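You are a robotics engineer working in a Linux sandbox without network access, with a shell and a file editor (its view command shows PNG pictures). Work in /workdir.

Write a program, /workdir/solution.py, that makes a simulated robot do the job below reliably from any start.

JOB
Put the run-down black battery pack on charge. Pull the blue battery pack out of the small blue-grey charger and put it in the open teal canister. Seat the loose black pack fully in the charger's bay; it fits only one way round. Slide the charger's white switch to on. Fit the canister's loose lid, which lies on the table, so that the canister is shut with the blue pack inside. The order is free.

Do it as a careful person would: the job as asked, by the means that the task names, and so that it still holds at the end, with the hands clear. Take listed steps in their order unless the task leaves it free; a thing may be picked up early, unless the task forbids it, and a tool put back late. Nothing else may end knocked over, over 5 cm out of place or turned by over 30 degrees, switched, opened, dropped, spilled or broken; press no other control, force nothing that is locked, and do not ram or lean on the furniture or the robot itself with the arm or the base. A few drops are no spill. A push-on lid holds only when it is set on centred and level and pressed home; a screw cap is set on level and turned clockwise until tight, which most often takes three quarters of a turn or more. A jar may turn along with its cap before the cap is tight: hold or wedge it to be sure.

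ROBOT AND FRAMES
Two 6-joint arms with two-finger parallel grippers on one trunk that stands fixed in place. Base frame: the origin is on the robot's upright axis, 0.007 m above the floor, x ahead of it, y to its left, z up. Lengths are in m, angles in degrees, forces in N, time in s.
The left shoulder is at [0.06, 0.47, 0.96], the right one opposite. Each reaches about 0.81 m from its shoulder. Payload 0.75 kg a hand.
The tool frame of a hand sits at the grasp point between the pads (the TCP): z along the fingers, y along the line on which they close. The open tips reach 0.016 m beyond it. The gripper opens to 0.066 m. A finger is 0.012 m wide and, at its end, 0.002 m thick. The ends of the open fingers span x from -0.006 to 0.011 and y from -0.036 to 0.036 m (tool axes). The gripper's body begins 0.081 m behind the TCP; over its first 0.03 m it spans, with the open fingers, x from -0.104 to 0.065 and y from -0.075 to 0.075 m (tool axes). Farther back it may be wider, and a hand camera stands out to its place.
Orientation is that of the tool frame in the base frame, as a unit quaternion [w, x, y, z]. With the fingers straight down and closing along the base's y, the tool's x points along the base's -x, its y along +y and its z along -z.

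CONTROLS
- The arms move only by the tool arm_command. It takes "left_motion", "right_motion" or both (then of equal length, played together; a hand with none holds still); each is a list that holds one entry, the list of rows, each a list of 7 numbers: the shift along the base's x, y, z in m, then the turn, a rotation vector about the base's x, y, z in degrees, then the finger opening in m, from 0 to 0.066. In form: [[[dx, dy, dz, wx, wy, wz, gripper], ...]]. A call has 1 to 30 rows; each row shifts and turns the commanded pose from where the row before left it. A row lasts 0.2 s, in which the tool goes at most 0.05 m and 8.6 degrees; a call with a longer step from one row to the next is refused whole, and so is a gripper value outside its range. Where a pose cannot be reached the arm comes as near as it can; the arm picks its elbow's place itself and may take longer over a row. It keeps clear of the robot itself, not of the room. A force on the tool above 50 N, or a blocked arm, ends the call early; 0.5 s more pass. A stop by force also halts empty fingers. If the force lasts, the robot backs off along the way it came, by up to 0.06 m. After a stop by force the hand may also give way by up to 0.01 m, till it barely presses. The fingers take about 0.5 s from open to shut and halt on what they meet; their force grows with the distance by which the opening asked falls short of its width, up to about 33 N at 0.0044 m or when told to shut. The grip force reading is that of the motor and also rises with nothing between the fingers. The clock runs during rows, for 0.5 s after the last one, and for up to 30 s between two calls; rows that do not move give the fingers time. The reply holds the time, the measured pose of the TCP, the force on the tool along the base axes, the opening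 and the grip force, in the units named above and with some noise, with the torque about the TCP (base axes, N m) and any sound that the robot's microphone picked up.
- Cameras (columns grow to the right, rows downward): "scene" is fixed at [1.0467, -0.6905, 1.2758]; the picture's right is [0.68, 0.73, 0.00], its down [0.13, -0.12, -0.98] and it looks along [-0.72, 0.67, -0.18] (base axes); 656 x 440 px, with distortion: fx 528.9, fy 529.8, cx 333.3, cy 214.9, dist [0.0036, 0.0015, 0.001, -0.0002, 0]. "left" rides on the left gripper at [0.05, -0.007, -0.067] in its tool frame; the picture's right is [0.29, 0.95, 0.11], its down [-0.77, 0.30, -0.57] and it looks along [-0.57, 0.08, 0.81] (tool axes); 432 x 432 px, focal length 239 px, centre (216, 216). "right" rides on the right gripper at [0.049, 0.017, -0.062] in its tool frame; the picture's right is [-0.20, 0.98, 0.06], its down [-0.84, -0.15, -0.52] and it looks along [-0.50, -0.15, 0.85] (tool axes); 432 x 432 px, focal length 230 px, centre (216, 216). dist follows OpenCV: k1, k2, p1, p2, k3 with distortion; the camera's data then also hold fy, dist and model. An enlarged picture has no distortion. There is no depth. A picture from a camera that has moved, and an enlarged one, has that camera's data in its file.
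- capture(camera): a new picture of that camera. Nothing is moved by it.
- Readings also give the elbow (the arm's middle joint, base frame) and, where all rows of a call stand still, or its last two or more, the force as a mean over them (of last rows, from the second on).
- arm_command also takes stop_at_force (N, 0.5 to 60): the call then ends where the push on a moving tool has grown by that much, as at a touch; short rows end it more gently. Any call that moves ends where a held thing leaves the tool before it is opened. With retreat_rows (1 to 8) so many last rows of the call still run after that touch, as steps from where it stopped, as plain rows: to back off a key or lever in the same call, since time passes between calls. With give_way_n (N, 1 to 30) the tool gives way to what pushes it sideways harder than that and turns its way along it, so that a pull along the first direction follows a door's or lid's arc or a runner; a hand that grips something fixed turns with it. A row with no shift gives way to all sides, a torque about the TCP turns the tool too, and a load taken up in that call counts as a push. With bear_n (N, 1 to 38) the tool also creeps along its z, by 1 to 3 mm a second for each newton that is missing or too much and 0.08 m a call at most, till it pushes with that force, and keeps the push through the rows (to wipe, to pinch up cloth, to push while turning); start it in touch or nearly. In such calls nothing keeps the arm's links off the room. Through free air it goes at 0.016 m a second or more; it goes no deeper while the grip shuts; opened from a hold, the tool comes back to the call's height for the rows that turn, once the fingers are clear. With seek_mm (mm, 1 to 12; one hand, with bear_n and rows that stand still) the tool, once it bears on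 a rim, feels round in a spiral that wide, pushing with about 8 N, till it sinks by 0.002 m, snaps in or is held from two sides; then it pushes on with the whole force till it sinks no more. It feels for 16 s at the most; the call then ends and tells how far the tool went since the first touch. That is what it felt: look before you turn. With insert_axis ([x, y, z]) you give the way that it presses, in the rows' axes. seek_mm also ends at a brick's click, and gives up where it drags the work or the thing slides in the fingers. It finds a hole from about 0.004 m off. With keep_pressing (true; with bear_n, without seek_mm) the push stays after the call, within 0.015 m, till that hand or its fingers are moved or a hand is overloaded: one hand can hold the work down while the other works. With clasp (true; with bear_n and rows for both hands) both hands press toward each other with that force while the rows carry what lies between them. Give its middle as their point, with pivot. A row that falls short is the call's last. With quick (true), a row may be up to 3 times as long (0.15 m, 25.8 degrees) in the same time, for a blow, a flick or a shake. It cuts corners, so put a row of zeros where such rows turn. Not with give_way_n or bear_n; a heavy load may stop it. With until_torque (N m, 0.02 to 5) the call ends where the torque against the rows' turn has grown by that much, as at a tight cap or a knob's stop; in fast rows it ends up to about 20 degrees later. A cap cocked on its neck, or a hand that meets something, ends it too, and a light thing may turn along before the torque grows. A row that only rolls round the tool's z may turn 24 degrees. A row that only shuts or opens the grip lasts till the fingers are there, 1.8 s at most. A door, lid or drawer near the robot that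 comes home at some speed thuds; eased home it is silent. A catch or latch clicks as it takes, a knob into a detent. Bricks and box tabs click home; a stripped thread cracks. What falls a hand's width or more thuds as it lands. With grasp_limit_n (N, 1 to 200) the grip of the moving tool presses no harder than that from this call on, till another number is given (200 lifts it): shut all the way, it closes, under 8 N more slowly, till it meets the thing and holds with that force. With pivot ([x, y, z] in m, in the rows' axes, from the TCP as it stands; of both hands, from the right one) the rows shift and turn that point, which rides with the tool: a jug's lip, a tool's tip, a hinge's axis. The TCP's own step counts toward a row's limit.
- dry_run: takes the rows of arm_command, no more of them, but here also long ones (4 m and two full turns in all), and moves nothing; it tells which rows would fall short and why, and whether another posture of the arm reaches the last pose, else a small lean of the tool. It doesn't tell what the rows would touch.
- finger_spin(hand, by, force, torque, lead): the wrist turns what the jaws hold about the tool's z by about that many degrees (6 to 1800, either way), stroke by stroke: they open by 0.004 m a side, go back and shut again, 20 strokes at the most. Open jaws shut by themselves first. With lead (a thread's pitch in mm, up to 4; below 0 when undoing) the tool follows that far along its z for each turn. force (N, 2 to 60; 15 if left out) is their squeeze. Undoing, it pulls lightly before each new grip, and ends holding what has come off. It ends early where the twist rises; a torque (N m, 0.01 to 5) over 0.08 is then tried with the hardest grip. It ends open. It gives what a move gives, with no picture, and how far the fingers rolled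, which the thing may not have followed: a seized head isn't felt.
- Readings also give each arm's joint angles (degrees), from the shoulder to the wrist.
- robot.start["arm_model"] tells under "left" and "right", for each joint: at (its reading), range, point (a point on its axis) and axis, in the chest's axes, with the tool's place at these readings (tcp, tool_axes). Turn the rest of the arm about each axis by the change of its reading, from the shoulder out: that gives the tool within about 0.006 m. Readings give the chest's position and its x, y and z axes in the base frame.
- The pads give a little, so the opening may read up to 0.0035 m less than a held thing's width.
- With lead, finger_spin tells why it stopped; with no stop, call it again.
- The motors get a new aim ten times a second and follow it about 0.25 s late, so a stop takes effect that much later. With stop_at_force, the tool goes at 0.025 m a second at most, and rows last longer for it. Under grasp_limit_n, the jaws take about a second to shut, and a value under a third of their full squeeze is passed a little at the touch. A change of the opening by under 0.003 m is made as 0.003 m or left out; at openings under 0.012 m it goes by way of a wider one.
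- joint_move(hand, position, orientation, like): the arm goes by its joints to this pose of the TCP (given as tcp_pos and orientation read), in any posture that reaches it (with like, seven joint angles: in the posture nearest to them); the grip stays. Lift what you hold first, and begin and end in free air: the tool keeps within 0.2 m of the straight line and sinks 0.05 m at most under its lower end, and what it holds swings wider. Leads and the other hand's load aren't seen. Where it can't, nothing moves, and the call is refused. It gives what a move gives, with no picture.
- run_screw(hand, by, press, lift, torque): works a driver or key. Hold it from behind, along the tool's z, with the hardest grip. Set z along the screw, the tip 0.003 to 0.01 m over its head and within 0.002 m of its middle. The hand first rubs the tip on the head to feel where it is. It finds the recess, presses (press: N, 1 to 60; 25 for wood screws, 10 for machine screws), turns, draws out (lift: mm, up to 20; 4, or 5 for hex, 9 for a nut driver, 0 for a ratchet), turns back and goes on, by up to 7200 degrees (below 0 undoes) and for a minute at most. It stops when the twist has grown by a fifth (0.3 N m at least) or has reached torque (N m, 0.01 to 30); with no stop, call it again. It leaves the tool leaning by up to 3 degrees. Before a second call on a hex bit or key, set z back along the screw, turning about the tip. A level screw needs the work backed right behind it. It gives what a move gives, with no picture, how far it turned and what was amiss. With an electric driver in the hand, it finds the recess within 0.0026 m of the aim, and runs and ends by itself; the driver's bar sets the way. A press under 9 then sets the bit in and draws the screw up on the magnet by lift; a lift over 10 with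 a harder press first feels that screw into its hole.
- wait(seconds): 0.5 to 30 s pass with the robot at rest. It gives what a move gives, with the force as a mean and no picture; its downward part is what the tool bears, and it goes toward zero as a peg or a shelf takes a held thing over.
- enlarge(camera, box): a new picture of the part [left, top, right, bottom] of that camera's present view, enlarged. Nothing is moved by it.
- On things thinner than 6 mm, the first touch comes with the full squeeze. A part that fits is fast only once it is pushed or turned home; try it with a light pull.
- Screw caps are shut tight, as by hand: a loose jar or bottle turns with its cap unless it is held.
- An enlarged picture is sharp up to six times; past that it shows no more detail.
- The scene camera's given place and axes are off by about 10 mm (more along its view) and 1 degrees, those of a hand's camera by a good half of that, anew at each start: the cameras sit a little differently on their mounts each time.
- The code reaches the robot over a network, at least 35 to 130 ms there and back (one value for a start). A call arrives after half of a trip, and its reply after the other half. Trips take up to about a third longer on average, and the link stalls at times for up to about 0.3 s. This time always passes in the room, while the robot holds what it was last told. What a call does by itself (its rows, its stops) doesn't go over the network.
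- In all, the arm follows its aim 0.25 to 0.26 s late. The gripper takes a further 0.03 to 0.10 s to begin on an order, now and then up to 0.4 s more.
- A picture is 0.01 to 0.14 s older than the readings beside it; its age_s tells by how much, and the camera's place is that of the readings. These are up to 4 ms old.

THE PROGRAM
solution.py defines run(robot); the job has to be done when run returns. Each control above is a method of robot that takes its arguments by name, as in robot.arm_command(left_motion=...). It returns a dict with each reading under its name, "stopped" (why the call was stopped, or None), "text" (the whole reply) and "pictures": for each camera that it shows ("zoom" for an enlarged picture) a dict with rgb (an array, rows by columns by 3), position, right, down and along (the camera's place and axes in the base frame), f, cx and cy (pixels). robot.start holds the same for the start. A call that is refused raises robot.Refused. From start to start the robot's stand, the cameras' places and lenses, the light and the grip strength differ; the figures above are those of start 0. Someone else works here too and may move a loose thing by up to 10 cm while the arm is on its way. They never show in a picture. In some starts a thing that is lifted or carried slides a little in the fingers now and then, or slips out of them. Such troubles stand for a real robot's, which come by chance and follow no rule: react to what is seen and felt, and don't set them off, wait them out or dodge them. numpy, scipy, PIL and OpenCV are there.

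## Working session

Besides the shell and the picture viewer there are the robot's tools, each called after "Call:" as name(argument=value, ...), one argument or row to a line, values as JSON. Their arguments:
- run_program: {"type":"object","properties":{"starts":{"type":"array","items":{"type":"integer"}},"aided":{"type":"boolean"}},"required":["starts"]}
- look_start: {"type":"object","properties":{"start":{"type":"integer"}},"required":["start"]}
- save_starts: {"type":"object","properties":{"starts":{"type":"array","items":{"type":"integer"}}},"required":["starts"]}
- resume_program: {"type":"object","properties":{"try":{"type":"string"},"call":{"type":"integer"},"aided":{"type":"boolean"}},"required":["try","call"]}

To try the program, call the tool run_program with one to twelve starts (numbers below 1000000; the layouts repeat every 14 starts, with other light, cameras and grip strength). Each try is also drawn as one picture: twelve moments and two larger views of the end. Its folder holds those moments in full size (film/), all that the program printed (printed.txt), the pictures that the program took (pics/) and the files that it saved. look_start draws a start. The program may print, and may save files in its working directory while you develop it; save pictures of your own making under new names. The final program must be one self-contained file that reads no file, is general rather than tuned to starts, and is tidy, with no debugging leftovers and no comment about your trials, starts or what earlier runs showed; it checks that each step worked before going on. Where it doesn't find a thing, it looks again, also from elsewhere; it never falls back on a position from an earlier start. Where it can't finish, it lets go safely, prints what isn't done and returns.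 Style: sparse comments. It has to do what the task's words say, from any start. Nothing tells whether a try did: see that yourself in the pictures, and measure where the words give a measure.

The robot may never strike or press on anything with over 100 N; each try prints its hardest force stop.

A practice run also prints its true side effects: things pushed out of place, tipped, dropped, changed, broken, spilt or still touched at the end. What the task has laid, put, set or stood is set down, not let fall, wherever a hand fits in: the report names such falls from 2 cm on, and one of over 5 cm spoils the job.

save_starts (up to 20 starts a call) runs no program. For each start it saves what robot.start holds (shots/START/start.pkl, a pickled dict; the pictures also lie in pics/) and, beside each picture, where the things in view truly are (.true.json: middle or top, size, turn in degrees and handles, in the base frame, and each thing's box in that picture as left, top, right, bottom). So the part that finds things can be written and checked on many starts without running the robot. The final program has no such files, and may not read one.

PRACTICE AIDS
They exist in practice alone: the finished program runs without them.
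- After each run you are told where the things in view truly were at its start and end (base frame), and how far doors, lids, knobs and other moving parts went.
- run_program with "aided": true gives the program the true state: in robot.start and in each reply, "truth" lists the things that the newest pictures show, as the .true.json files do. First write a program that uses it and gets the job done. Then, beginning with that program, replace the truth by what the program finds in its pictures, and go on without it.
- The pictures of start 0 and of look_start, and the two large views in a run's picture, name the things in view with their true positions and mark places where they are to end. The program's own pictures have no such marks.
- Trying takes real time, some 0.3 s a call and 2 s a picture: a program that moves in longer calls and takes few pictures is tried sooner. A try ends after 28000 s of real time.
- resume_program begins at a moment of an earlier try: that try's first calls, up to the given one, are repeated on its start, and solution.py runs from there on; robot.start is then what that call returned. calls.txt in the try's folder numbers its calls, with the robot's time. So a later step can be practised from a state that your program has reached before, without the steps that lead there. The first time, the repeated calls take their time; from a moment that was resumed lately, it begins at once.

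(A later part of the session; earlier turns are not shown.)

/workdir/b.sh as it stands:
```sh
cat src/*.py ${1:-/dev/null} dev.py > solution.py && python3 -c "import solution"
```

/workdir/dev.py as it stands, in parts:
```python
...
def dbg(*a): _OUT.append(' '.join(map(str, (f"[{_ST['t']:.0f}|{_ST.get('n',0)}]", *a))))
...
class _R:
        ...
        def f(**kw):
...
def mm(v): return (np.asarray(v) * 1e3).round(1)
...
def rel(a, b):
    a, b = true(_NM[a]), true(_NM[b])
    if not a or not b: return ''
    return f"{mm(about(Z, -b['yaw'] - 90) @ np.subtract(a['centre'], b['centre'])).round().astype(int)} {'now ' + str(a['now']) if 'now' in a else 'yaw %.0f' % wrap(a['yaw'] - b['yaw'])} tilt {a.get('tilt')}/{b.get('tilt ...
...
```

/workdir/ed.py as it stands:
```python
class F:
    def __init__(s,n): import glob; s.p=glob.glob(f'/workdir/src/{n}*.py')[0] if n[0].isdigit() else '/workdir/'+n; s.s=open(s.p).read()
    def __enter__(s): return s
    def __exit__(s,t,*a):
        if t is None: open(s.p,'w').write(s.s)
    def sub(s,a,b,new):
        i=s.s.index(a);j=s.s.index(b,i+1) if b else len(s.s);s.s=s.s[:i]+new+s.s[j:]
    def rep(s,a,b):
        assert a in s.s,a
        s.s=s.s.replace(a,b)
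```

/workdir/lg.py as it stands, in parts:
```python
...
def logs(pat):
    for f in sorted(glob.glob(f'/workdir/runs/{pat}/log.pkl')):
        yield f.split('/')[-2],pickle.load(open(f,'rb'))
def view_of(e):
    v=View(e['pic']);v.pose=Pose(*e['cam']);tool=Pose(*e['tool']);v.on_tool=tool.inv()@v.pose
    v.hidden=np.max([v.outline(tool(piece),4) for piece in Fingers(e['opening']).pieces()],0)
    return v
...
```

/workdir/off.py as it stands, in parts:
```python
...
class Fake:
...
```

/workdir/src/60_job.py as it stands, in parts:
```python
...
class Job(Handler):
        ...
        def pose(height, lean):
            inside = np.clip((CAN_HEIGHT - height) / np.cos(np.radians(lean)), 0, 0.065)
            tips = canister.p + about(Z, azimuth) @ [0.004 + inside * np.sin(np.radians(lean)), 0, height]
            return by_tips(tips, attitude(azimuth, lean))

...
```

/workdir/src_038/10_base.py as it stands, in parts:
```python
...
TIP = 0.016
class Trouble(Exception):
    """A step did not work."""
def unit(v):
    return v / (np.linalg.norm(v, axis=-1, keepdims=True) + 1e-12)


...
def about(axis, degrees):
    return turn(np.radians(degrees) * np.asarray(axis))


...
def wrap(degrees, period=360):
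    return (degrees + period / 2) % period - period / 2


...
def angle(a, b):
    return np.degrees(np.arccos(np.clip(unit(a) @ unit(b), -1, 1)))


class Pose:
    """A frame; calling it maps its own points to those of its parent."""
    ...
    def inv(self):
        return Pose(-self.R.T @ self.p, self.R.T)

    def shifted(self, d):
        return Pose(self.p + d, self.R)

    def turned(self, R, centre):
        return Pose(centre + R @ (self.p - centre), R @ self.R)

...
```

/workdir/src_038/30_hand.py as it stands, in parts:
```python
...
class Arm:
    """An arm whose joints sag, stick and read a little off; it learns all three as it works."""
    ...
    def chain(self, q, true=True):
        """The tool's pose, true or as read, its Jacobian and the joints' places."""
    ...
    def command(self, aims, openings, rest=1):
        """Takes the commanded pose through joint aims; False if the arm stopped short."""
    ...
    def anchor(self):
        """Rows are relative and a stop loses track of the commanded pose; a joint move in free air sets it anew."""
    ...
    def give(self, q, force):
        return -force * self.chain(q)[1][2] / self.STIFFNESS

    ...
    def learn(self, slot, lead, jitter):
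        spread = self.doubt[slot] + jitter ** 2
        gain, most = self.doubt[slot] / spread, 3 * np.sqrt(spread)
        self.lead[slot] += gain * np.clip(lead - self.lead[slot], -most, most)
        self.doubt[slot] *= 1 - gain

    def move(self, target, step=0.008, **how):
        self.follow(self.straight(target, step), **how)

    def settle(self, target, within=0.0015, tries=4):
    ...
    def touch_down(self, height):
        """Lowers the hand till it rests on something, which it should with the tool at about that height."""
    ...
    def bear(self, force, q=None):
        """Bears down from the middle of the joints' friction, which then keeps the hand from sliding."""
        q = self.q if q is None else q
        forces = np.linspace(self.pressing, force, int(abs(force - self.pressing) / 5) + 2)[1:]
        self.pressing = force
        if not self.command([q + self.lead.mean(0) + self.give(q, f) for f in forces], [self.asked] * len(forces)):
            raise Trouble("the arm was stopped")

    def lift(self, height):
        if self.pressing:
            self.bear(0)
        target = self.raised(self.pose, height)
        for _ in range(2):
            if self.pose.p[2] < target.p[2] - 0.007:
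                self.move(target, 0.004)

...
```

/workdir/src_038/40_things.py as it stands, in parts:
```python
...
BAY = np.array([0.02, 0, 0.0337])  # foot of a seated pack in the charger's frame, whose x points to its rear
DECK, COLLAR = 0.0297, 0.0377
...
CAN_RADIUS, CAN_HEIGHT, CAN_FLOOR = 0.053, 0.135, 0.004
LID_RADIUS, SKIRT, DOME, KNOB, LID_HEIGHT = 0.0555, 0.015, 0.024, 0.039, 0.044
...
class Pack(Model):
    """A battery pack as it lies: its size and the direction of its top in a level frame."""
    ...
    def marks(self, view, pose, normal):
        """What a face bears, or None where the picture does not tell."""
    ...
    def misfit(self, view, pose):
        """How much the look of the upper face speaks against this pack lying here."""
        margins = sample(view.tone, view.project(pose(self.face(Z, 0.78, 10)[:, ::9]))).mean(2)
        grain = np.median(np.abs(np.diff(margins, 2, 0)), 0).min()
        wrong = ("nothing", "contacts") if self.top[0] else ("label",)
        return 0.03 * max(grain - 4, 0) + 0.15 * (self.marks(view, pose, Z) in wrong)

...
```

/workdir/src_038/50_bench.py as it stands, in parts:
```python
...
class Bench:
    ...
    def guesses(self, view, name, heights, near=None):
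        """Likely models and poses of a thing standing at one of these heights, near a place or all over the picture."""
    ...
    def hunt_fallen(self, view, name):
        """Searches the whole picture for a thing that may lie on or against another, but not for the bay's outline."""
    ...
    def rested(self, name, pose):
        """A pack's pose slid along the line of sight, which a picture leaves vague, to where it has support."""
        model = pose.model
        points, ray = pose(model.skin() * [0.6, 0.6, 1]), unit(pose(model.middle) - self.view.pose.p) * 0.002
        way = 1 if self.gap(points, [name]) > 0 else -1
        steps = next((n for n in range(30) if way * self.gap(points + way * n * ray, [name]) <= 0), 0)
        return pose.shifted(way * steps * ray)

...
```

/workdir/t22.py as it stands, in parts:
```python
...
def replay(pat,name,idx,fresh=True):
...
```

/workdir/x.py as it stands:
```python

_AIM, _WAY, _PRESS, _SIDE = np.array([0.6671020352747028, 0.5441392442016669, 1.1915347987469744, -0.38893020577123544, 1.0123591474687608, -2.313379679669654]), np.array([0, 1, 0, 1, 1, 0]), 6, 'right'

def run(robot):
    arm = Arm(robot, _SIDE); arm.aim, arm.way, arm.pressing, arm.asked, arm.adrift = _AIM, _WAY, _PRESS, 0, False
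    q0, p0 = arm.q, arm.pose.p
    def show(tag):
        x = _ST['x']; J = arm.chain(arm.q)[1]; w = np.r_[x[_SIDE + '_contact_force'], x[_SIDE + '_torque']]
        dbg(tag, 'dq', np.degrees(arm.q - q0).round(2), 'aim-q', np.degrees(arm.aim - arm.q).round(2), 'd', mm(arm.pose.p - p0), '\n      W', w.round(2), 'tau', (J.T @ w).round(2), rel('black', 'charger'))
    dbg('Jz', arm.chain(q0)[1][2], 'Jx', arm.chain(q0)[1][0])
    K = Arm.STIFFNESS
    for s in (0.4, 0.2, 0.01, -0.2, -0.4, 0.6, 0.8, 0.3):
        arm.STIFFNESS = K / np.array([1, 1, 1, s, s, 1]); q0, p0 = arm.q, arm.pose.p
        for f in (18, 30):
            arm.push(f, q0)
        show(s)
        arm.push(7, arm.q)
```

View /workdir/pics/a.png

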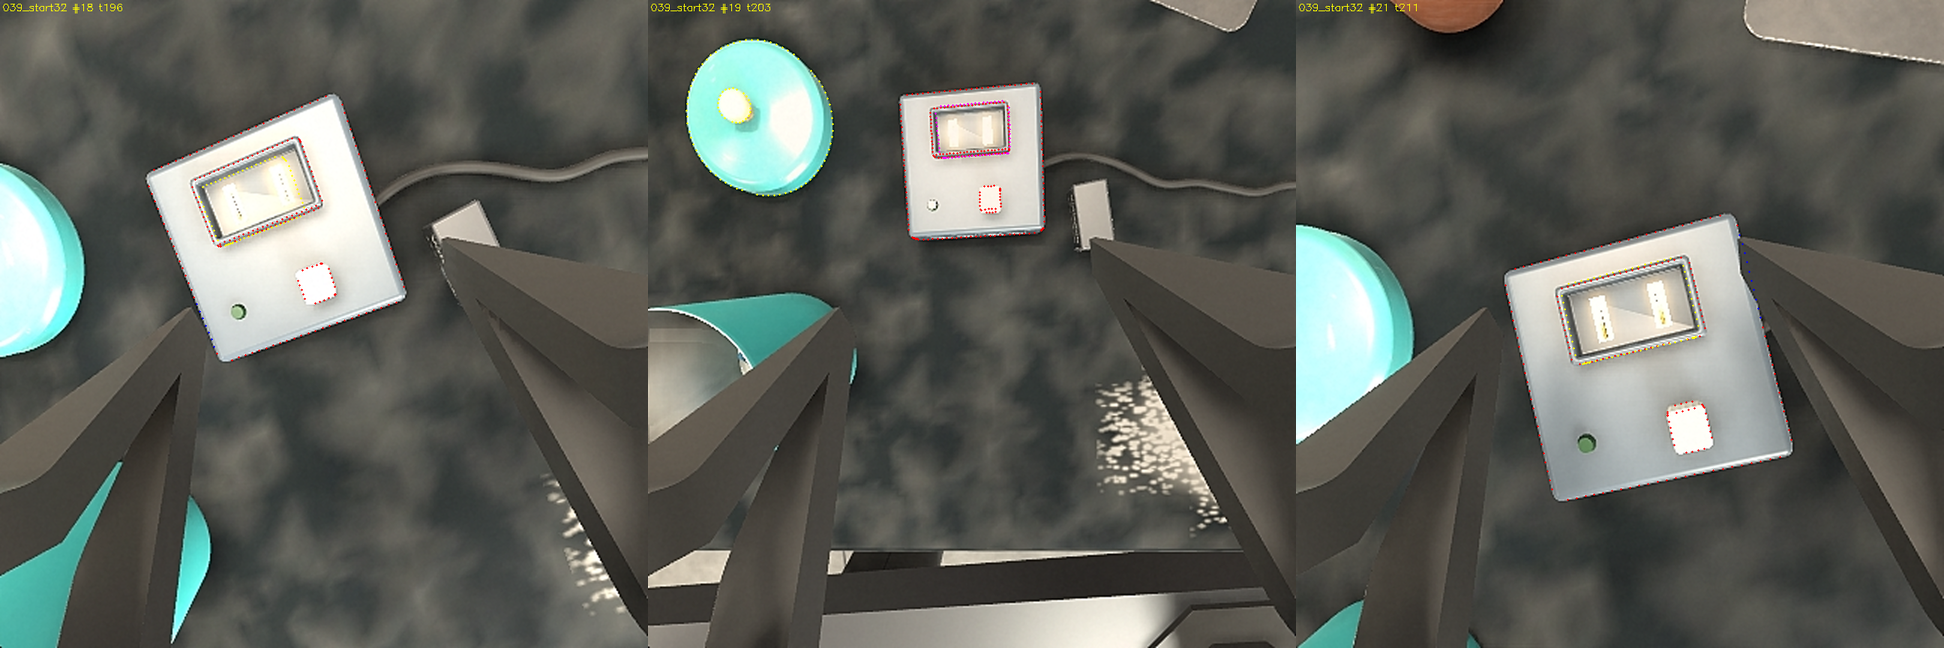

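```bash
cd /workdir && cat t22.py lg.py off.py | head -120
```

```text
# replay look() offline on logged pictures after a drop: t22.py run name idx,idx
from off import *
from lg import logs, view_of
def replay(pat,name,idx,fresh=True):
    for n,L in logs(pat):
        j=job(int(n.split('start')[1])%14);j.fallen.add(name)
        if name!='lid': j.models['charger']=charger_model(switch_box())
        j.table.known.discard(name)
        for i in idx:
            e=L[i];v=view_of(e)
            for k in ('lid','canister','charger'):
                if k==name: continue
                for e2 in L[:i+1]:
                    for f in e2['fits']:
                        if f[0]==k and (e2['opening']>0.03 or k!='lid'):
                            p=view_of(e2).pose@Pose(f[1],f[2]);j.table.put(k,p)
                            if k=='charger': j.table.state[0]=p.p[2]
            if fresh: j.table.known.discard(name)
            j.arm.look=lambda:v
            type(j.arm).camera=property(lambda s:Pose(*e['cam']))
            def see(arm,k,p):
                if abs(p.p[2]-j.table.height)>0.015: return False
                j.table.put(k,p);return True
            j.table.see=see
            t0=time.time();s=j.look(name);t=[t for t in e['truth'] if t['name']==name.replace(' ',' battery ')][0]
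            m=j.models[name]
            print(n,i,s.get(name),'%.1fs'%(time.time()-t0),'true tilt',t['tilt'],*([((j.table[name](m.corners().mean(0))-t['centre'])*1e3).round(),'perched' if j.table.perched[name] else '',getattr(m,'top','')] if name in s else []))
if __name__=='__main__':
    replay('036_start30','black pack',[16,17]);replay('036_start31','black pack',[17]);replay('036_start32','black pack',[20])
    replay('036_start34','black pack',[22,23,24,25,26,32,38,46]);replay('036_start34','black pack',[22,23,24,25,26],False)
    replay('036_start33','lid',[26,28]);replay('036_start35','lid',[31,32]);replay('031_start23','blue pack',[8,9]);replay('032_start25','black pack',[26,27])
from tools import *
def logs(pat):
    for f in sorted(glob.glob(f'/workdir/runs/{pat}/log.pkl')):
        yield f.split('/')[-2],pickle.load(open(f,'rb'))
def view_of(e):
    v=View(e['pic']);v.pose=Pose(*e['cam']);tool=Pose(*e['tool']);v.on_tool=tool.inv()@v.pose
    v.hidden=np.max([v.outline(tool(piece),4) for piece in Fingers(e['opening']).pieces()],0)
    return v
if __name__=='__main__':
    ims=[]
    for pat in sys.argv[4:]:
      for n,L in logs(pat):
        ims+=[draw(View(e['pic']),[],1,text=f"{n[4:]} #{i} c{e['n']}") for i,e in enumerate(L)]
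    mont(ims,sys.argv[1],int(sys.argv[2]),float(sys.argv[3]))
from tools import *
import time
NM = {'charger': 'battery charger', 'canister': 'canister', 'lid': 'lid', 'black pack': 'black battery pack'}
class Fake:
    class Refused(Exception): pass
    def __init__(s,n): s.start=pickle.load(open(f'/workdir/shots/{n}/start.pkl','rb'))
def layout(n):
    T={}
    for f in glob.glob(f'/workdir/runs/01[01]_start*/log.pkl'):
        if int(f.split('start')[1].split('/')[0])%14==n%14:
            for e in pickle.load(open(f,'rb'))[::-1]:
                for t in e['truth']:
                    if 'centre' in t: T[t['name']]=t
    for f in glob.glob(f'/workdir/shots/{n}/pics/*.true.json'):
        d=json.load(open(f))
        for t in (d if isinstance(d,list) else d.get('things',d.get('truth'))):
            if 'centre' in t: T[t['name']]=t
    return list(T.values())
def job(n):
    j=Job(Fake(n));T=layout(n)
    for k,v in NM.items():
        p=tpose(T,v)
        if p is None: print('missing',n,k);continue
        if k in('charger','black pack'): p=Pose(p.p,about(Z,wrap(p.yaw,180)))
        j.table.state[0]=p.p[2];j.table.put(k,p)
    j.arm=j.nearest_arm('charger')
    return j
if __name__=='__main__':
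    for n in range(14):
        j=job(n);print(n,j.arm.side[0],'z%.3f'%j.table.height,' '.join(f"{k[:3]}({j.table[k].p[0]:.2f},{j.table[k].p[1]:.2f},{j.table[k].yaw:.0f})" for k in NM))
```

```bash
cd /workdir && cat > t25.py <<'E'
from lg import *
for n,L in logs('039_start32'):
    for i in range(18,30):
        e=L[i];v=view_of(e)
        ch=[f for f in e['fits'] if f[0]=='charger'][0]; pk=[f for f in e['fits'] if f[0]=='black pack'][0]
        C=v.pose@Pose(ch[1],ch[2]);P=v.pose@Pose(pk[1],pk[2]);m=Pack(pk[4],X)
        bay=C([BAY[0],0,COLLAR]);eye=v.pose.p
        print(i,pk[4],'clear %.2f'%(angle(P(2*m.middle)-eye,bay-eye)*np.linalg.norm(bay-eye)),'mid %.2f'%(angle(P(m.middle)-eye,bay-eye)*np.linalg.norm(bay-eye)),'yaw',round(wrap(P.yaw-C.yaw,180)),'marks',m.marks(v,P,Z),'misfit %.2f'%m.misfit(v,P),(C.inv()(P(2*m.middle))*1e3).round())
E
python3 t25.py
```

```text
18 [0.03  0.046 0.024] clear 0.28 mid 0.25 yaw 0 marks label misfit 0.02 [21.  7. 21.]
19 [0.03  0.046 0.024] clear 0.15 mid 0.20 yaw 0 marks label misfit 0.07 [11. -4. 61.]
20 [0.03  0.046 0.024] clear 0.03 mid 0.10 yaw 0 marks label misfit 0.00 [21. -1. 50.]
21 [0.03  0.046 0.024] clear 0.04 mid 0.04 yaw 0 marks label misfit 0.11 [20. -0. 49.]
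22 [0.03  0.046 0.024] clear 0.08 mid 0.07 yaw 0 marks label misfit 0.07 [20.  0. 49.]
23 [0.03  0.046 0.024] clear 0.03 mid 0.12 yaw 0 marks contacts misfit 0.20 [21. -2. 48.]
24 [0.03  0.046 0.024] clear 0.13 mid 0.21 yaw 0 marks label misfit 0.00 [20. -3. 50.]
25 [0.03  0.046 0.024] clear 0.02 mid 0.08 yaw 0 marks label misfit 0.07 [20. -0. 49.]
26 [0.03  0.046 0.024] clear 0.02 mid 0.03 yaw 0 marks label misfit 0.10 [20. -1. 49.]
27 [0.03  0.046 0.024] clear 0.02 mid 0.08 yaw 0 marks label misfit 0.00 [21. -1. 49.]
28 [0.03  0.046 0.024] clear 0.05 mid 0.18 yaw 0 marks label misfit 0.00 [17. -3. 58.]
29 [0.03  0.046 0.024] clear 0.05 mid 0.15 yaw -1 marks label misfit 0.00 [17. -2. 58.]
```

```bash
cd /workdir && python3 - <<'E'
from ed import F
with F('50') as f:
    f.rep('''            if isinstance(model, Pack):
                unlikely =''','''            if isinstance(model, Pack):
                if self.is_bay(view, pose):
                    return 0
                unlikely =''')
    f.rep('''    def best_fit(self''','''    def is_bay(self, view, pose):
        """Whether a pack's fit is only the outline of the empty bay."""
        charger, eye, top = self.table["charger"], view.pose.p, pose(2 * pose.model.middle)
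        standing = pose.model.top[2] and charger.inv()(top)[2] > 0.055
        aside = np.linalg.norm(np.cross(unit(top - eye), charger([BAY[0], 0, COLLAR]) - eye))
        return not standing and aside < 0.009 and abs(wrap(pose.yaw - charger.yaw, 90)) < 5

    def best_fit(self''')
    f.sub('''    def hunt_fallen(''','''    def rested(''','''    def hunt_fallen(self, view, name):
        """Searches the whole picture for a thing that may lie on or against another."""
        heights = self.table.height + np.array([0, DECK / 2, COLLAR, CAN_HEIGHT - SKIRT][:3 + (name == "lid")])
        return self.best_fit(view, name, self.guesses(view, name, heights), self.LOOSE)

''')
with F('60') as f:
    f.rep('''            self.fallen.add(name)
            raise Trouble(f"the fingers missed''','''            self.fallen.add(name)
            table.known.discard(name)
            raise Trouble(f"the fingers missed''')
E
grep -n -A6 "def hunt_fallen" src/50_bench.py; ./b.sh; python3 - <<'E'
import sys; sys.argv=['x']
from t22 import *
replay('039_start32','black pack',[18,19,20,21,22,23]);replay('039_start31','black pack',[19,20,21,28]);replay('036_start30','black pack',[16,17]);replay('036_start31','black pack',[17]);replay('036_start32','black pack',[20]);replay('036_start34','black pack',[22,23,24,25,26]);replay('032_start25','black pack',[26,27])
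E
```

```text
82:    def hunt_fallen(self, view, name):
83-        """Searches the whole picture for a thing that may lie on or against another."""
84-        heights = self.table.height + np.array([0, DECK / 2, COLLAR, CAN_HEIGHT - SKIRT][:3 + (name == "lid")])
85-        return self.best_fit(view, name, self.guesses(view, name, heights), self.LOOSE)
86-
87-    def rested(self, name, pose):
88-        """A pack's pose slid along the line of sight, which a picture leaves vague, to where it has support."""
039_start32 18 False 4.3s true tilt 0 [69. 67. 38.] perched [0. 0. 1.]
039_start32 19 None 4.0s true tilt 0
039_start32 20 False 4.5s true tilt 0 [82. 68. 38.] perched [-0. -0. -1.]
039_start32 21 False 4.4s true tilt 0 [78. 71. 35.] perched [-0. -0. -1.]
039_start32 22 False 4.3s true tilt 0 [77. 76. 44.] perched [ 0. -1.  0.]
039_start32 23 False 1.4s true tilt 0 [11. -6. -2.]  [0. 0. 1.]
039_start31 19 False 4.4s true tilt 0 [ 6. 14.  1.] perched [0. 0. 1.]
039_start31 20 False 4.3s true tilt 0 [ 8.  6. -4.] perched [0. 0. 1.]
039_start31 21 False 4.6s true tilt 0 [ 5.  9. -3.] perched [0. 0. 1.]
039_start31 28 False 4.2s true tilt 0 [ 5. 10.  1.] perched [0. 0. 1.]
036_start30 16 False 1.1s true tilt 180 [-13.   7.  -5.]  [-0. -0. -1.]
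036_start30 17 False 4.2s true tilt 180 [-11.   2.  -6.]  [-0. -0. -1.]
036_start31 17 False 4.4s true tilt 0 [ 8.  1. -6.] perched [0. 0. 1.]
036_start32 20 False 1.2s true tilt 90 [11. -4. -2.]  [-1.  0.  0.]
036_start34 22 False 4.0s true tilt 90 [-1. -6. -5.] perched [-1.  0.  0.]
036_start34 23 False 4.6s true tilt 90 [ 0. -6. -9.] perched [-1. -0. -0.]
036_start34 24 False 4.0s true tilt 90 [ 0. -4. -9.] perched [-1. -0. -0.]
036_start34 25 False 3.7s true tilt 90 [  21. -234.  -47.]  [-1. -0. -0.]
036_start34 26 False 4.3s true tilt 90 [  3.  -1. -10.] perched [-1. -0. -0.]
032_start25 26 False 4.7s true tilt 81 [-0. -8.  4.] perched [0. 0. 1.]
032_start25 27 False 4.8s true tilt 81 [-49. -21.  10.] perched [0. 0. 1.]
```

```bash
cd /workdir && awk -F'[|\\]]' '$2>=92 && $2<=178' runs/039_start31/dbg.txt | cut -c1-170
```

```text
[184|92]   look#22  :  HELD 0.92 d[-0.5 -0.2  2.3] r[ 0.1 -0.4  0.1] tilt 4/0
[187|94]   look#23 charg :  HELD 0.90 d[-0.3 -0.1 -0.2] r[ 0.1 -0.1 -0. ] tilt 0/4 charg 0.91/6[ 6  9 -6]
[189|96]   look#24 charg :  HELD 0.91 d[-0.1 -0.2 -0.2] r[ 0.2 -0.2 -0. ] tilt 0/4 charg 0.93/2[ 5  9 -6]
[192|98]   settle [1 0 3][0 0 1] o45.5 z968.4 L52 F7 [20  1 42] yaw 2 tilt 11/0 @[ 590 -118  922]
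[194|100]   touch_down 0.0 o45.5 z961.6 L53 F6 [21  3 36] yaw 3 tilt 11/0 @[ 590 -118  922]
[196|101]   bear 6 o45.5 z961.4 L53 F2 [20  3 36] yaw 3 tilt 11/0 @[ 590 -118  922]
[197|102]   pressmove 5 [-1.  -0.3 -1.5] o45.5 L51.6 F[19. 14.  1.] [18 -1 35] yaw 1 tilt 10/0 @[ 589 -118  922]
[197|103]   look#25 charg :  HELD 0.84 d[ 0.1 -0.   0.2] r[ 0.2 -0.4 -0.1] tilt 8/10 charg 0.94/1[ 6  8 -6]
[197|103]   in_bay centre [17.8 -0.7 33.7] tilt 8 yaw 0.0 [18 -1 35] yaw 1 tilt 10/0 @[ 589 -118  922]
[199|104]   pressmove 2 [-0.5  0.4  0.1] o45.5 L51.9 F[19. 19. -1.] [18 -2 35] yaw 1 tilt 10/0 @[ 587 -119  922]
[199|105]   look#26 charg :  HELD 0.84 d[-0.2  0.1 -0. ] r[ 0.1 -0.2 -0. ] tilt 8/10 charg 0.93/2[ 6  9 -6]
[199|105]   in_bay centre [17.7 -2.8 34. ] tilt 8 yaw -0.2 [18 -2 35] yaw 1 tilt 10/0 @[ 587 -119  922]
[202|106]   pressmove 6 [ 0.9 -0.1  0.5] o45.5 L45.3 F[-18. -15.   3.] [20  0 32] yaw 1 tilt 3/0 @[ 587 -120  922]
[202|107]   look#27 charg :  HELD 0.92 d[ 0.1  0.2 -0.4] r[0.1 0.  0.1] tilt 0/3 charg 0.91/2[ 5  9 -6]
[202|107]   in_bay centre [20.7 -0.8 30.8] tilt 0 yaw 0.3 [20  0 32] yaw 1 tilt 3/0 @[ 587 -120  922]
[203|108]   bear 14 o45.5 z957.6 L45 F10 [20  0 31] yaw 1 tilt 2/0 @[ 587 -120  922]
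[205|109]   bear 22 o45.5 z957.3 L45 F15 [19  0 31] yaw 1 tilt 2/0 @[ 587 -120  922]
[206|110]   bear 28 o45.5 z957.5 L45 F16 [19  0 31] yaw 1 tilt 2/0 @[ 587 -120  922]
[207|111]   bear 34 o45.5 z957.8 L45 F25 [19  0 31] yaw 2 tilt 2/0 @[ 587 -120  922]
[209|112]   bear 4 o45.2 z957.3 L45 F1 [20  0 31] yaw 1 tilt 1/0 @[ 586 -120  922]
[211|113]   grip 0.0562 o56.3 z957.2 L45 F4 [20  0 31] yaw 1 tilt 0/0 @[ 586 -120  922]
[212|114]   bear 0 o56.3 z956.4 L45 F-5 [20  0 31] yaw 1 tilt 0/0 @[ 586 -120  922]
[215|115]   lift 0.04 o56.3 z1000.7 L45 F-9 [20  0 31] yaw 1 tilt 0/0 @[ 586 -120  922]
[216|116]   grip 0.066 o66.0 z1001.2 L45 F-9 [20  0 31] yaw 1 tilt 0/0 @[ 586 -120  922]
[217|117]   grip 0.03 o30.0 z1000.8 L45 F-8 [20  0 31] yaw 1 tilt 0/0 @[ 586 -120  922]
[219|118]   settle [0 0 0] o30.0 z983.2 L45 F7 [20  0 31] yaw 1 tilt 0/0 @[ 586 -120  922]
[222|120]   touch_down 0.7 o30.0 z975.8 L46 F5 [20  1 31] yaw 1 tilt 1/0 @[ 586 -120  922]
[223|121]   bear 14 o30.0 z975.5 L46 F11 [20  1 31] yaw 1 tilt 1/0 @[ 586 -120  922]
[224|122]   bear 24 o30.0 z975.4 L46 F18 [20  1 31] yaw 1 tilt 1/0 @[ 586 -120  922]
[226|123]   bear 32 o30.0 z975.6 L46 F26 [20  0 31] yaw 1 tilt 1/0 @[ 586 -120  922]
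[227|124]   bear 40 o30.0 z975.8 L46 F37 [20  0 31] yaw 1 tilt 1/0 @[ 586 -120  922]
[228|125]   !! stopped in row 3 (right hand): the force on the tool passed its limit at 50 N (the readings are from after the stop); the commanded pose is now the measure
[228|125]   bear 46 o30.0 z975.6 L46 F0 [20  0 31] yaw 1 tilt 1/0 @[ 586 -120  922]
[231|126]   lift 0.04 o30.0 z1033.2 L48 F-9 [20  0 31] yaw 1 tilt 0/0 @[ 586 -120  922]
[232|127]   grip 0.066 o66.0 z1035.0 L48 F-9 [20  0 31] yaw 1 tilt 0/0 @[ 586 -120  922]
[232|127] TROUBLE the black pack does not snap in
[233|128]   grip 0.066 o66.0 z1035.0 L48 F-10 [20  0 31] yaw 1 tilt 0/0 @[ 586 -120  922]
[236|129]   lift 0.03 o66.0 z1081.6 L49 F-11 [20  0 31] yaw 1 tilt 0/0 @[ 586 -120  922]
[237|130]   grip 0.066 o66.0 z1081.6 L49 F-11 [20  0 31] yaw 1 tilt 0/0 @[ 586 -120  922]
[237|130] STEP seat_black
[240|133]   look#28 black :  charg 0.92/3[ 6  9 -6] black 0.98/-1[ 4  8 -1] PERCH t2
[244|136]   settle [-1  1  4][-1  0 -1] o66.0 z962.0 L35 F5 [20  0 31] yaw 1 tilt 0/0 @[ 586 -120  922]
[245|137]   grip 0 o45.0 z961.9 L35 F2 [20  1 31] yaw 1 tilt 0/0 @[ 586 -120  922]
[246|138]   lift 0.015 o45.0 z973.2 L35 F-8 [20  0 42] yaw 1 tilt 0/0 @[ 586 -120  922]
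[246|139]   look#29  :  HELD 0.98 d[-3.  -0.7  4.9] r[ 0.1 -0.   0.1] tilt 3/0
[248|141]   look#30 charg :  HELD 0.96 d[ 0.   0.1 -0.1] r[ 0.  -0.3  0.1] tilt 0/2 charg 0.96/1[ 6  9 -6]
[250|143]   look#31 charg :  HELD 0.93 d[ 0.3 -0.   0. ] r[ 0. -0.  0.] tilt 0/2 charg 0.96/1[ 6  9 -6]
[253|146]   settle [ 0  0 -4][ 0  1 -2][-1  0 -1] o45.0 z969.7 L43 F-0 [20  1 41] yaw 1 tilt 11/0 @[ 586 -120  922]
[256|148]   touch_down -0.5 o45.0 z964.5 L44 F11 [21  2 35] yaw 2 tilt 11/0 @[ 586 -120  922]
[257|149]   bear 6 o45.0 z964.5 L44 F4 [21  2 35] yaw 2 tilt 11/0 @[ 586 -120  922]
[259|150]   pressmove 5 [-1.2 -0.6 -1.1] o45.0 L43.5 F[20. 15.  4.] [17 -2 34] yaw 2 tilt 10/0 @[ 586 -120  922]
[259|151]   look#32 charg :  HELD 0.96 d[-0.  -0.2 -0.3] r[ 0.1 -0.2  0.1] tilt 8/10 charg 0.96/0[ 6  8 -6]
[259|151]   in_bay centre [16.9 -2.  33.8] tilt 8 yaw 0.9 [17 -2 34] yaw 2 tilt 10/0 @[ 586 -120  922]
[261|152]   pressmove 6 [-0.9  0.6  0.9] o45.0 L36.5 F[-20. -18.  -0.] [19  0 31] yaw 0 tilt 2/0 @[ 585 -121  922]
[261|153]   look#33 charg :  HELD 0.85 d[-0.2  0.2  0.2] r[0. 0. 0.] tilt 0/2 charg 0.97/1[ 5  9 -6]
[261|153]   in_bay centre [19.4  0.2 30.8] tilt 0 yaw -0.3 [19  0 31] yaw 0 tilt 2/0 @[ 585 -121  922]
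[263|154]   bear 14 o45.0 z961.7 L37 F8 [19  0 31] yaw 0 tilt 2/0 @[ 585 -121  922]
[264|155]   bear 22 o45.0 z961.9 L36 F21 [19  0 31] yaw 0 tilt 2/0 @[ 585 -121  922]
[266|156]   bear 28 o45.0 z962.1 L37 F21 [19 -1 31] yaw 0 tilt 2/0 @[ 585 -121  922]
[267|157]   bear 34 o45.0 z962.0 L37 F32 [19 -1 31] yaw 0 tilt 2/0 @[ 585 -121  922]
[269|158]   bear 4 o45.0 z961.7 L37 F-2 [20 -1 31] yaw 0 tilt 2/0 @[ 584 -121  922]
[270|159]   grip 0.056 o56.0 z960.5 L36 F2 [20  0 31] yaw 1 tilt 0/0 @[ 584 -121  922]
[272|160]   bear 0 o56.0 z960.2 L36 F-7 [20  0 31] yaw 1 tilt 0/0 @[ 584 -121  922]
[274|161]   lift 0.04 o56.0 z996.6 L36 F-9 [20  0 31] yaw 1 tilt 0/0 @[ 584 -121  922]
[276|162]   grip 0.066 o66.0 z1000.5 L36 F-9 [20  0 31] yaw 1 tilt 0/0 @[ 584 -121  922]
[277|163]   grip 0.03 o30.0 z1000.7 L36 F-5 [20  0 31] yaw 1 tilt 0/0 @[ 584 -121  922]
[279|165]   settle [0 0 4][ 0  0 -1] o30.0 z983.8 L37 F6 [20  0 31] yaw 1 tilt 0/0 @[ 584 -121  922]
[282|167]   touch_down 0.4 o30.0 z976.7 L37 F10 [21  0 31] yaw 0 tilt 1/0 @[ 584 -121  922]
[283|168]   bear 14 o30.0 z976.4 L38 F18 [20  0 31] yaw 0 tilt 0/0 @[ 584 -121  922]
[285|169]   bear 24 o30.0 z976.6 L37 F12 [20  0 31] yaw 0 tilt 1/0 @[ 584 -121  922]
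[286|170]   bear 32 o30.0 z976.4 L37 F33 [20  0 31] yaw 0 tilt 1/0 @[ 584 -121  922]
[287|171]   bear 40 o30.0 z976.6 L37 F32 [19 -1 31] yaw 0 tilt 1/0 @[ 584 -121  922]
[289|172]   !! heard: snap
[289|172]   bear 46 o29.7 z976.8 L37 F32 [19 -1 30] yaw 0 tilt 0/0 @[ 584 -121  922]
[290|173]   !! stopped in row 3 (right hand): the force on the tool passed its limit at 50 N (the readings are from after the stop); the commanded pose is now the measure
[290|173]   bear 4 o30.0 z975.8 L37 F-1 [19 -1 30] yaw 0 tilt 0/0 @[ 584 -121  922]
[293|174]   lift 0.04 o30.0 z1021.2 L38 F-9 [20  0 30] yaw 1 tilt 0/0 @[ 584 -121  922]
[294|175]   grip 0.066 o66.0 z1023.0 L38 F-11 [20  0 30] yaw 1 tilt 0/0 @[ 584 -121  922]
[294|175] STEP put_back
[294|176]   look#34 charg :  charg 0.91/3[ 6  9 -6]
[294|176] STEP switch_on
```

```bash
cd /workdir; cat mkx.py x_push0.py; sed -n 119,126p runs/039_start31/calls.txt | cut -c1-250
```

```text
import pickle,sys,numpy as np
run,call=sys.argv[1],int(sys.argv[2])
e=[e for e in pickle.load(open(f'runs/{run}/fol.pkl','rb')) if e['n']<call][-1]
print(f"\n_AIM, _WAY, _PRESS, _SIDE = np.array({e['aim'].tolist()}), np.array({e['way'].tolist()}), {e['press']}, '{e['side']}'")

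def run(robot):
    arm = Arm(robot, _SIDE); arm.aim, arm.way, arm.pressing, arm.asked, arm.adrift = _AIM, _WAY, _PRESS, 0, False
    q0, p0 = arm.q, arm.pose.p
    def show(tag):
        x = _ST['x']; J = arm.chain(arm.q)[1]; w = np.r_[x[_SIDE + '_contact_force'], x[_SIDE + '_torque']]
        dbg(tag, 'dq', np.degrees(arm.q - q0).round(2), 'aim-q', np.degrees(arm.aim - arm.q).round(2), 'd', mm(arm.pose.p - p0), '\n      W', w.round(2), 'tau', (J.T @ w).round(2), rel('black', 'charger'))
    dbg('Jz', arm.chain(q0)[1][2], 'Jx', arm.chain(q0)[1][0])
    K = Arm.STIFFNESS
    for s in (0.4, 0.2, 0.01, -0.2, -0.4, 0.6, 0.8, 0.3):
        arm.STIFFNESS = K / np.array([1, 1, 1, s, s, 1]); q0, p0 = arm.q, arm.pose.p
        for f in (18, 30):
            arm.push(f, q0)
        show(s)
        arm.push(7, arm.q)
119 220.3 s arm_command
120 221.5 s arm_command
121 223.0 s arm_command
122 224.4 s arm_command
123 225.7 s arm_command
124 226.9 s arm_command
125 228.1 s arm_command
126 231.0 s arm_command
```

```bash
cd /workdir && cat > mkx2.py <<'E'
# mkx2.py RUN CALL : the joint angles after that call and the leads learnt till then
import pickle,sys,numpy as np
from off import *
run,call=sys.argv[1],int(sys.argv[2])
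E=[e for e in pickle.load(open(f'runs/{run}/fol.pkl','rb')) if e['n']<call]
arm=Arm(Fake(0),E[-1]['side'])
for e in E:
    if e['side']!=arm.side: continue
    arm.doubt+=(arm.JITTER*(0.15+1.5*np.linalg.norm((e['q']-e['q0'])[1:5])))**2
    if e['press'] is None:
        for j in np.flatnonzero(np.abs(e['path']-e['q0']).max(0)>0.4*arm.JITTER): arm.learn((e['way'][j],j),e['aim'][j]-e['q'][j],arm.JITTER[j])
print(f"\n_Q, _LEAD, _DOUBT, _SIDE = np.array({E[-1]['q'].tolist()}), np.array({arm.lead.tolist()}), np.array({arm.doubt.tolist()}), '{arm.side}'")
print('#',np.degrees(arm.lead).round(2).tolist())
E
cat > x_rock0.py <<'E'

def _setup(robot):
    arm = Arm(robot, _SIDE); arm.lead, arm.doubt, arm.asked = _LEAD, _DOUBT, 0.03
    _ST['pair'] = ('black', 'charger')
    arm.anchor(); T = arm.chain(_Q)[0]
    arm.settle(T.shifted(0.008 * Z)); arm.touch_down(T.p[2])
    def show(tag):
        x = _ST['x']; J = arm.chain(arm.q)[1]; w = np.r_[x[_SIDE + '_contact_force'], x[_SIDE + '_torque']]
        dbg(tag, 'dq', np.degrees(arm.q - show.q).round(2), 'd', mm(arm.pose([-0.0036, 0, TIP]) - T([-0.0036, 0, TIP])), 'W', w.round(1), '|%.0f|' % np.linalg.norm(w[:3])); show.q = arm.q
    show.q = arm.q; show('down')
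    return arm, show
E
cat > x_rock1.py <<'E'

def run(robot):
    arm, show = _setup(robot)
    q = arm.q
    for f in (14, 24, 32):
        arm.bear(f, q); show(f'static {f}')
    way = 1
    for f in (18, 18, 22, 22, 26, 26, 30, 30, 34, 34):
        pose = arm.pose
        arm.move(pose.turned(about(pose.R[:, 1], 2.0 * way), pose([-0.0036, 0, TIP])), 0.0012, press=f); show(f'rock {f} {way}'); way = -way
        if arm.snapped: break
    arm.lift(0.03)
E
(python3 mkx2.py 039_start31 120; cat x_rock0.py x_rock1.py) > x.py; grep '^#' x.py; ./b.sh x.py
```

```text
# [[-0.02, -2.76, -1.26, -0.62, -0.13, -0.05], [0.35, -0.18, -0.05, -0.23, 0.32, 0.3]]
```

Call:
resume_program(
  try="039_start31",
  call=117,
  aided=true,
)

```text
start 31: the program ran to its end; ended at 217 s after 0 calls; force stops 0; side effects: none; picture: runs/040_start31/film.png
truly, at the start (base frame, m): battery charger middle [0.594, -0.115, 0.922], turned -86.0 degrees; blue battery pack middle [0.614, -0.114, 0.952], turned -86.0 degrees; canister middle [0.443, 0.035, 0.971], turned -86.0 degrees; black battery pack middle [0.414, -0.192, 0.918], turned -80.0 degrees; charger bay top [0.614, -0.114, 0.937], turned -86.0 degrees; charger switch middle [0.567, -0.129, 0.94], slid to 0.0 (shut 0.0, open 0.014); wooden word sign middle [0.485, 0.64, 0.947], turned -64.0 degrees; battery charger cord middle [0.596, -0.329, 0.915]; battery charger plug middle [0.667, -0.431, 0.943], turned -86.0 degrees
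truly, at the end (base frame, m): battery charger middle [0.586, -0.12, 0.922], turned -86.0 degrees; canister middle [0.442, 0.037, 0.971], turned -86.0 degrees; black battery pack middle [0.606, -0.119, 0.953], turned -85.0 degrees; charger bay top [0.606, -0.119, 0.937], turned -86.0 degrees; charger switch middle [0.559, -0.134, 0.94], slid to 0.0 (shut 0.0, open 0.014); lid middle [0.614, 0.024, 0.925], turned -73.0 degrees; battery charger cord middle [0.592, -0.333, 0.915]; bookend middle [0.88, -0.17, 0.988], turned -159.0 degrees; wooden word sign middle [0.485, 0.64, 0.947], turned -64.0 degrees; yellow flying pig middle [0.883, 0.198, 0.943], turned -95.0 degrees; yellow pig body middle [0.883, 0.196, 1.106], turned to 0.0 degrees (shut -22.0, open 22.0)
truly, parts that move: charger switch slides from 0 (shut) to 14 (open) mm: 0 at the start, 0 to 0 on the way, 0 at the end; yellow pig body turns from -22 (shut) to 22 (open) degrees: 0 at the start, 0 to 0 on the way, 0 at the end
```

```bash
cd /workdir && cat $(ls -d runs/040*)/dbg.txt | cut -c1-170
```

```text
[217|0] CRASH KeyError('right') [('run', 1801), ('run', 1690), ('_setup', 1679), ('__init__', 496)]
[217|0] cpu 0.0 pics 0
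```

```bash
cd /workdir && sed -i "s/^def _setup(robot):/def _setup(robot):\n    robot.start['pictures'] = robot.capture(camera=_SIDE)['pictures']/" x_rock0.py && (python3 mkx2.py 039_start31 120; cat x_rock0.py x_rock1.py) > x.py; ./b.sh x.py; head -4 x_rock0.py
```

```text
def _setup(robot):
    robot.start['pictures'] = robot.capture(camera=_SIDE)['pictures']
    arm = Arm(robot, _SIDE); arm.lead, arm.doubt, arm.asked = _LEAD, _DOUBT, 0.03
```

Call:
resume_program(
  try="039_start31",
  call=117,
  aided=true,
)

```text
start 31: the program ran to its end; ended at 246 s after 20 calls; force stops 0; side effects: the hand isn't clear of bear battery; picture: runs/041_start31/film.png
truly, at the start (base frame, m): battery charger middle [0.594, -0.115, 0.922], turned -86.0 degrees; blue battery pack middle [0.614, -0.114, 0.952], turned -86.0 degrees; canister middle [0.443, 0.035, 0.971], turned -86.0 degrees; black battery pack middle [0.414, -0.192, 0.918], turned -80.0 degrees; charger bay top [0.614, -0.114, 0.937], turned -86.0 degrees; charger switch middle [0.567, -0.129, 0.94], slid to 0.0 (shut 0.0, open 0.014); wooden word sign middle [0.485, 0.64, 0.947], turned -64.0 degrees; battery charger cord middle [0.596, -0.329, 0.915]; battery charger plug middle [0.667, -0.431, 0.943], turned -86.0 degrees
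truly, at the end (base frame, m): battery charger middle [0.588, -0.12, 0.922], turned -86.0 degrees; canister middle [0.442, 0.037, 0.971], turned -86.0 degrees; black battery pack middle [0.608, -0.119, 0.951], turned -86.0 degrees; charger bay top [0.608, -0.118, 0.937], turned -86.0 degrees; charger switch middle [0.562, -0.147, 0.94], slid to 0.0139 (shut 0.0, open 0.014); lid middle [0.614, 0.024, 0.925], turned -73.0 degrees; battery charger cord middle [0.592, -0.333, 0.915]; bookend middle [0.88, -0.17, 0.988], turned -159.0 degrees; wooden word sign middle [0.485, 0.64, 0.947], turned -64.0 degrees
truly, parts that move: charger switch slides from 0 (shut) to 14 (open) mm: 0 at the start, 0 to 13.9 on the way, 13.9 at the end; yellow pig body turns from -22 (shut) to 22 (open) degrees: 0 at the start, 0 to 0 on the way, 0 at the end
```

```bash
cd /workdir && cat $(ls -d runs/* | tail -1)/dbg.txt | cut -c1-150
```

```text
[220|3]   settle [ 0  1 -2] o30.0 z985.3 L46 F6 [20  0 31] yaw 1 tilt 0/0 @[ 586 -120  922]
[222|5]   touch_down 0.1 o30.0 z979.2 L47 F7 [20  1 31] yaw 1 tilt 1/0 @[ 586 -120  922]
[222|5] down dq [0. 0. 0. 0. 0. 0.] d [-0.3  2.7  0.2] W [ 0.1  1.8  7.1  0.1 -0.1  0.1] |7|
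[224|6]   bear 14 o30.0 z979.0 L47 F9 [20  1 31] yaw 1 tilt 1/0 @[ 586 -120  922]
[224|6] static 14 dq [ 0.08 -0.09  0.16 -0.09  0.22  0.3 ] d [-1.3  2.3 -0. ] W [-2.9 -2.1  8.8  0.3 -0.3  0.2] |10|
[225|7]   bear 24 o30.0 z979.1 L47 F19 [20  1 31] yaw 1 tilt 1/0 @[ 586 -120  922]
[225|7] static 24 dq [ 0.01 -0.07  0.11 -0.09  0.06  0.29] d [-1.6  1.9  0.1] W [ 3.6  3.6 19.   0.2 -0.2  0. ] |20|
[226|8]   bear 32 o30.0 z979.1 L47 F27 [20  1 31] yaw 1 tilt 1/0 @[ 586 -120  922]
[226|8] static 32 dq [ 0.07 -0.06  0.11 -0.05  0.01  0.1 ] d [-2.2  2.2  0.1] W [ 8.7  6.2 27.   0.5 -0.3  0.2] |29|
[228|9]   pressmove 18 [-3.   0.7  0. ] o30.0 L48.9 F[14. 12. 13.] [20  1 31] yaw 1 tilt 1/0 @[ 586 -120  922]
[228|9] rock 18 1 dq [ 0.62 -1.22  3.22 -3.54 -2.16  3.86] d [-5.2  2.9  0.1] W [13.6 11.5 13.   0.4 -0.1  0.2] |22|
[229|10]   pressmove 18 [-0.6  0.7  0.1] o30.0 L47.3 F[-12. -12.  13.] [20  0 31] yaw 1 tilt 1/0 @[ 586 -120  922]
[229|10] rock 18 -1 dq [-0.07  0.91 -2.51  2.41  2.39 -2.14] d [-5.7  3.5  0.2] W [-12.3 -11.5  12.9   0.4  -0.4   0.3] |21|
[231|11]   pressmove 22 [-3.  -0.3  0.1] o30.0 L48.8 F[15. 14. 17.] [20  0 31] yaw 1 tilt 1/0 @[ 586 -120  922]
[231|11] rock 22 1 dq [ 0.55 -1.01  2.58 -2.88 -1.31  3.28] d [-8.9  3.2  0.3] W [14.7 14.4 17.3  0.1  0.1 -0.2] |27|
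[232|12]   pressmove 22 [-1.2  0.9  0.1] o30.0 L46.9 F[-15. -15.  15.] [20  0 31] yaw 1 tilt 1/0 @[ 586 -120  922]
[232|12] rock 22 -1 dq [-0.15  0.7  -2.24  2.85  2.06 -2.4 ] d [-10.    4.    0.4] W [-15.4 -14.7  15.4   0.5  -0.5   0.3] |26|
[234|13]   pressmove 26 [-2.3 -1.5  0.3] o30.0 L48.7 F[17. 14. 21.] [19  0 32] yaw 1 tilt 4/0 @[ 586 -120  922]
[234|13] rock 26 1 dq [ 0.45 -1.15  2.92 -3.19 -1.62  3.51] d [-12.4   2.5   0.7] W [16.8 14.4 21.3  0.2  0.1 -0.2] |31|
[235|14]   pressmove 26 [-1.3 -0.5 -0.1] o30.0 L47.0 F[-15. -14.  18.] [19  0 32] yaw 1 tilt 6/0 @[ 586 -120  922]
[235|14] rock 26 -1 dq [-0.25  0.31 -1.4   2.51  1.44 -1.98] d [-13.6   2.    0.6] W [-15.4 -14.2  17.8   0.6  -0.5   0.4] |27|
[237|15]   pressmove 30 [ -9.5  -2.  -27.8] o30.0 L45.8 F[ 6.  7. 11.] [19  0 30] yaw 0 tilt 81/0 @[ 588 -120  922]
[237|15] rock 30 1 dq [ 0.71  0.44  4.1  -1.93 -1.1   3.02] d [-23.9  -0.4 -27.7] W [ 6.3  7.4 10.8 -0.1  0.2 -0.2] |15|
[238|16]   pressmove 30 [-0.7 -1.2 -0.6] o30.0 L44.3 F[-13. -15.  21.] [20  0 30] yaw 0 tilt 81/0 @[ 588 -120  922]
[238|16] rock 30 -1 dq [-0.23  0.57 -1.71  2.19  1.89 -4.24] d [-24.5  -1.9 -28.2] W [-13.  -14.9  21.4  -0.2  -0.2   0.4] |29|
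[240|17]   pressmove 34 [ 0.7 -6.1 -0.1] o30.2 L46.4 F[23. 16. 28.] [20  0 29] yaw 0 tilt 81/0 @[ 588 -120  922]
[240|17] rock 34 1 dq [ 0.08 -1.    2.9  -3.78 -1.49  1.36] d [-23.8  -8.4 -28.3] W [23.1 16.3 27.5 -0.4  0.4 -0.2] |39|
[241|18]   !! heard: click
[241|18]   pressmove 34 [-0.2 -5.5 -0.9] o30.7 L44.6 F[-18. -19.  26.] [20  0 29] yaw 0 tilt 81/0 @[ 588 -120  922]
[241|18] rock 34 -1 dq [-0.44  0.63 -1.89  2.27  2.74 -4.39] d [-24.  -14.3 -29.1] W [-18.1 -18.9  25.7  -0.2  -0.2   0.4] |37|
[243|19]   bear 0 o30.0 z949.6 L45 F-1 [20  0 29] yaw 0 tilt 81/0 @[ 588 -120  922]
[246|20]   lift 0.03 o30.0 z980.5 L45 F-9 [20  0 29] yaw 0 tilt 81/0 @[ 588 -120  922]
[246|20] cpu 0.1 pics 0
```

```bash
cd /workdir; cat > x_rock2.py <<'E'

def run(robot):
    arm, show = _setup(robot)
    q = arm.q
    for f in (14, 22, 28, 32, 36, 40, 43, 46, 49, 52):
        share = np.maximum(f * np.array(_S) - np.array(_D), 0)
        ok = arm.command([q + arm.lead.mean(0) + arm.give(q, share)], [arm.asked]); arm.pressing = f
        show(f'static {f} {rel("black", "charger")[:26]}')
        if arm.snapped or not ok: break
    arm.lift(0.03)
E
cat > mk3.sh <<'E'
(python3 mkx2.py 039_start31 120; echo "_S, _D = $1, $2"; cat x_rock0.py x_rock2.py) > x.py; ./b.sh x.py
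E
chmod +x mk3.sh; ./mk3.sh "[1,1,1,1,1,1]" "[0,0,4,10,10,10]"
```

```text
(no output)
```

Call:
resume_program(
  try="039_start31",
  call=117,
  aided=true,
)

```text
start 31: the program ran to its end; ended at 236 s after 15 calls; force stops 1, the hardest at 50 N; side effects: none; picture: runs/042_start31/film.png
truly, at the start (base frame, m): battery charger middle [0.594, -0.115, 0.922], turned -86.0 degrees; blue battery pack middle [0.614, -0.114, 0.952], turned -86.0 degrees; canister middle [0.443, 0.035, 0.971], turned -86.0 degrees; black battery pack middle [0.414, -0.192, 0.918], turned -80.0 degrees; charger bay top [0.614, -0.114, 0.937], turned -86.0 degrees; charger switch middle [0.567, -0.129, 0.94], slid to 0.0 (shut 0.0, open 0.014); wooden word sign middle [0.485, 0.64, 0.947], turned -64.0 degrees; battery charger cord middle [0.596, -0.329, 0.915]; battery charger plug middle [0.667, -0.431, 0.943], turned -86.0 degrees
truly, at the end (base frame, m): battery charger middle [0.586, -0.12, 0.922], turned -86.0 degrees; canister middle [0.442, 0.037, 0.971], turned -86.0 degrees; black battery pack middle [0.606, -0.119, 0.953], turned -84.0 degrees; charger bay top [0.606, -0.119, 0.937], turned -86.0 degrees; charger switch middle [0.559, -0.134, 0.94], slid to 0.0 (shut 0.0, open 0.014); lid middle [0.614, 0.024, 0.925], turned -73.0 degrees; battery charger cord middle [0.592, -0.333, 0.915]; bookend middle [0.88, -0.17, 0.988], turned -159.0 degrees; wooden word sign middle [0.485, 0.64, 0.947], turned -64.0 degrees; yellow pig body middle [0.883, 0.196, 1.106], turned to 0.0 degrees (shut -22.0, open 22.0); yellow flying pig middle [0.883, 0.198, 0.943], turned -95.0 degrees
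truly, parts that move: charger switch slides from 0 (shut) to 14 (open) mm: 0 at the start, 0 to 0 on the way, 0 at the end; yellow pig body turns from -22 (shut) to 22 (open) degrees: 0 at the start, 0 to 0 on the way, 0 at the end
```

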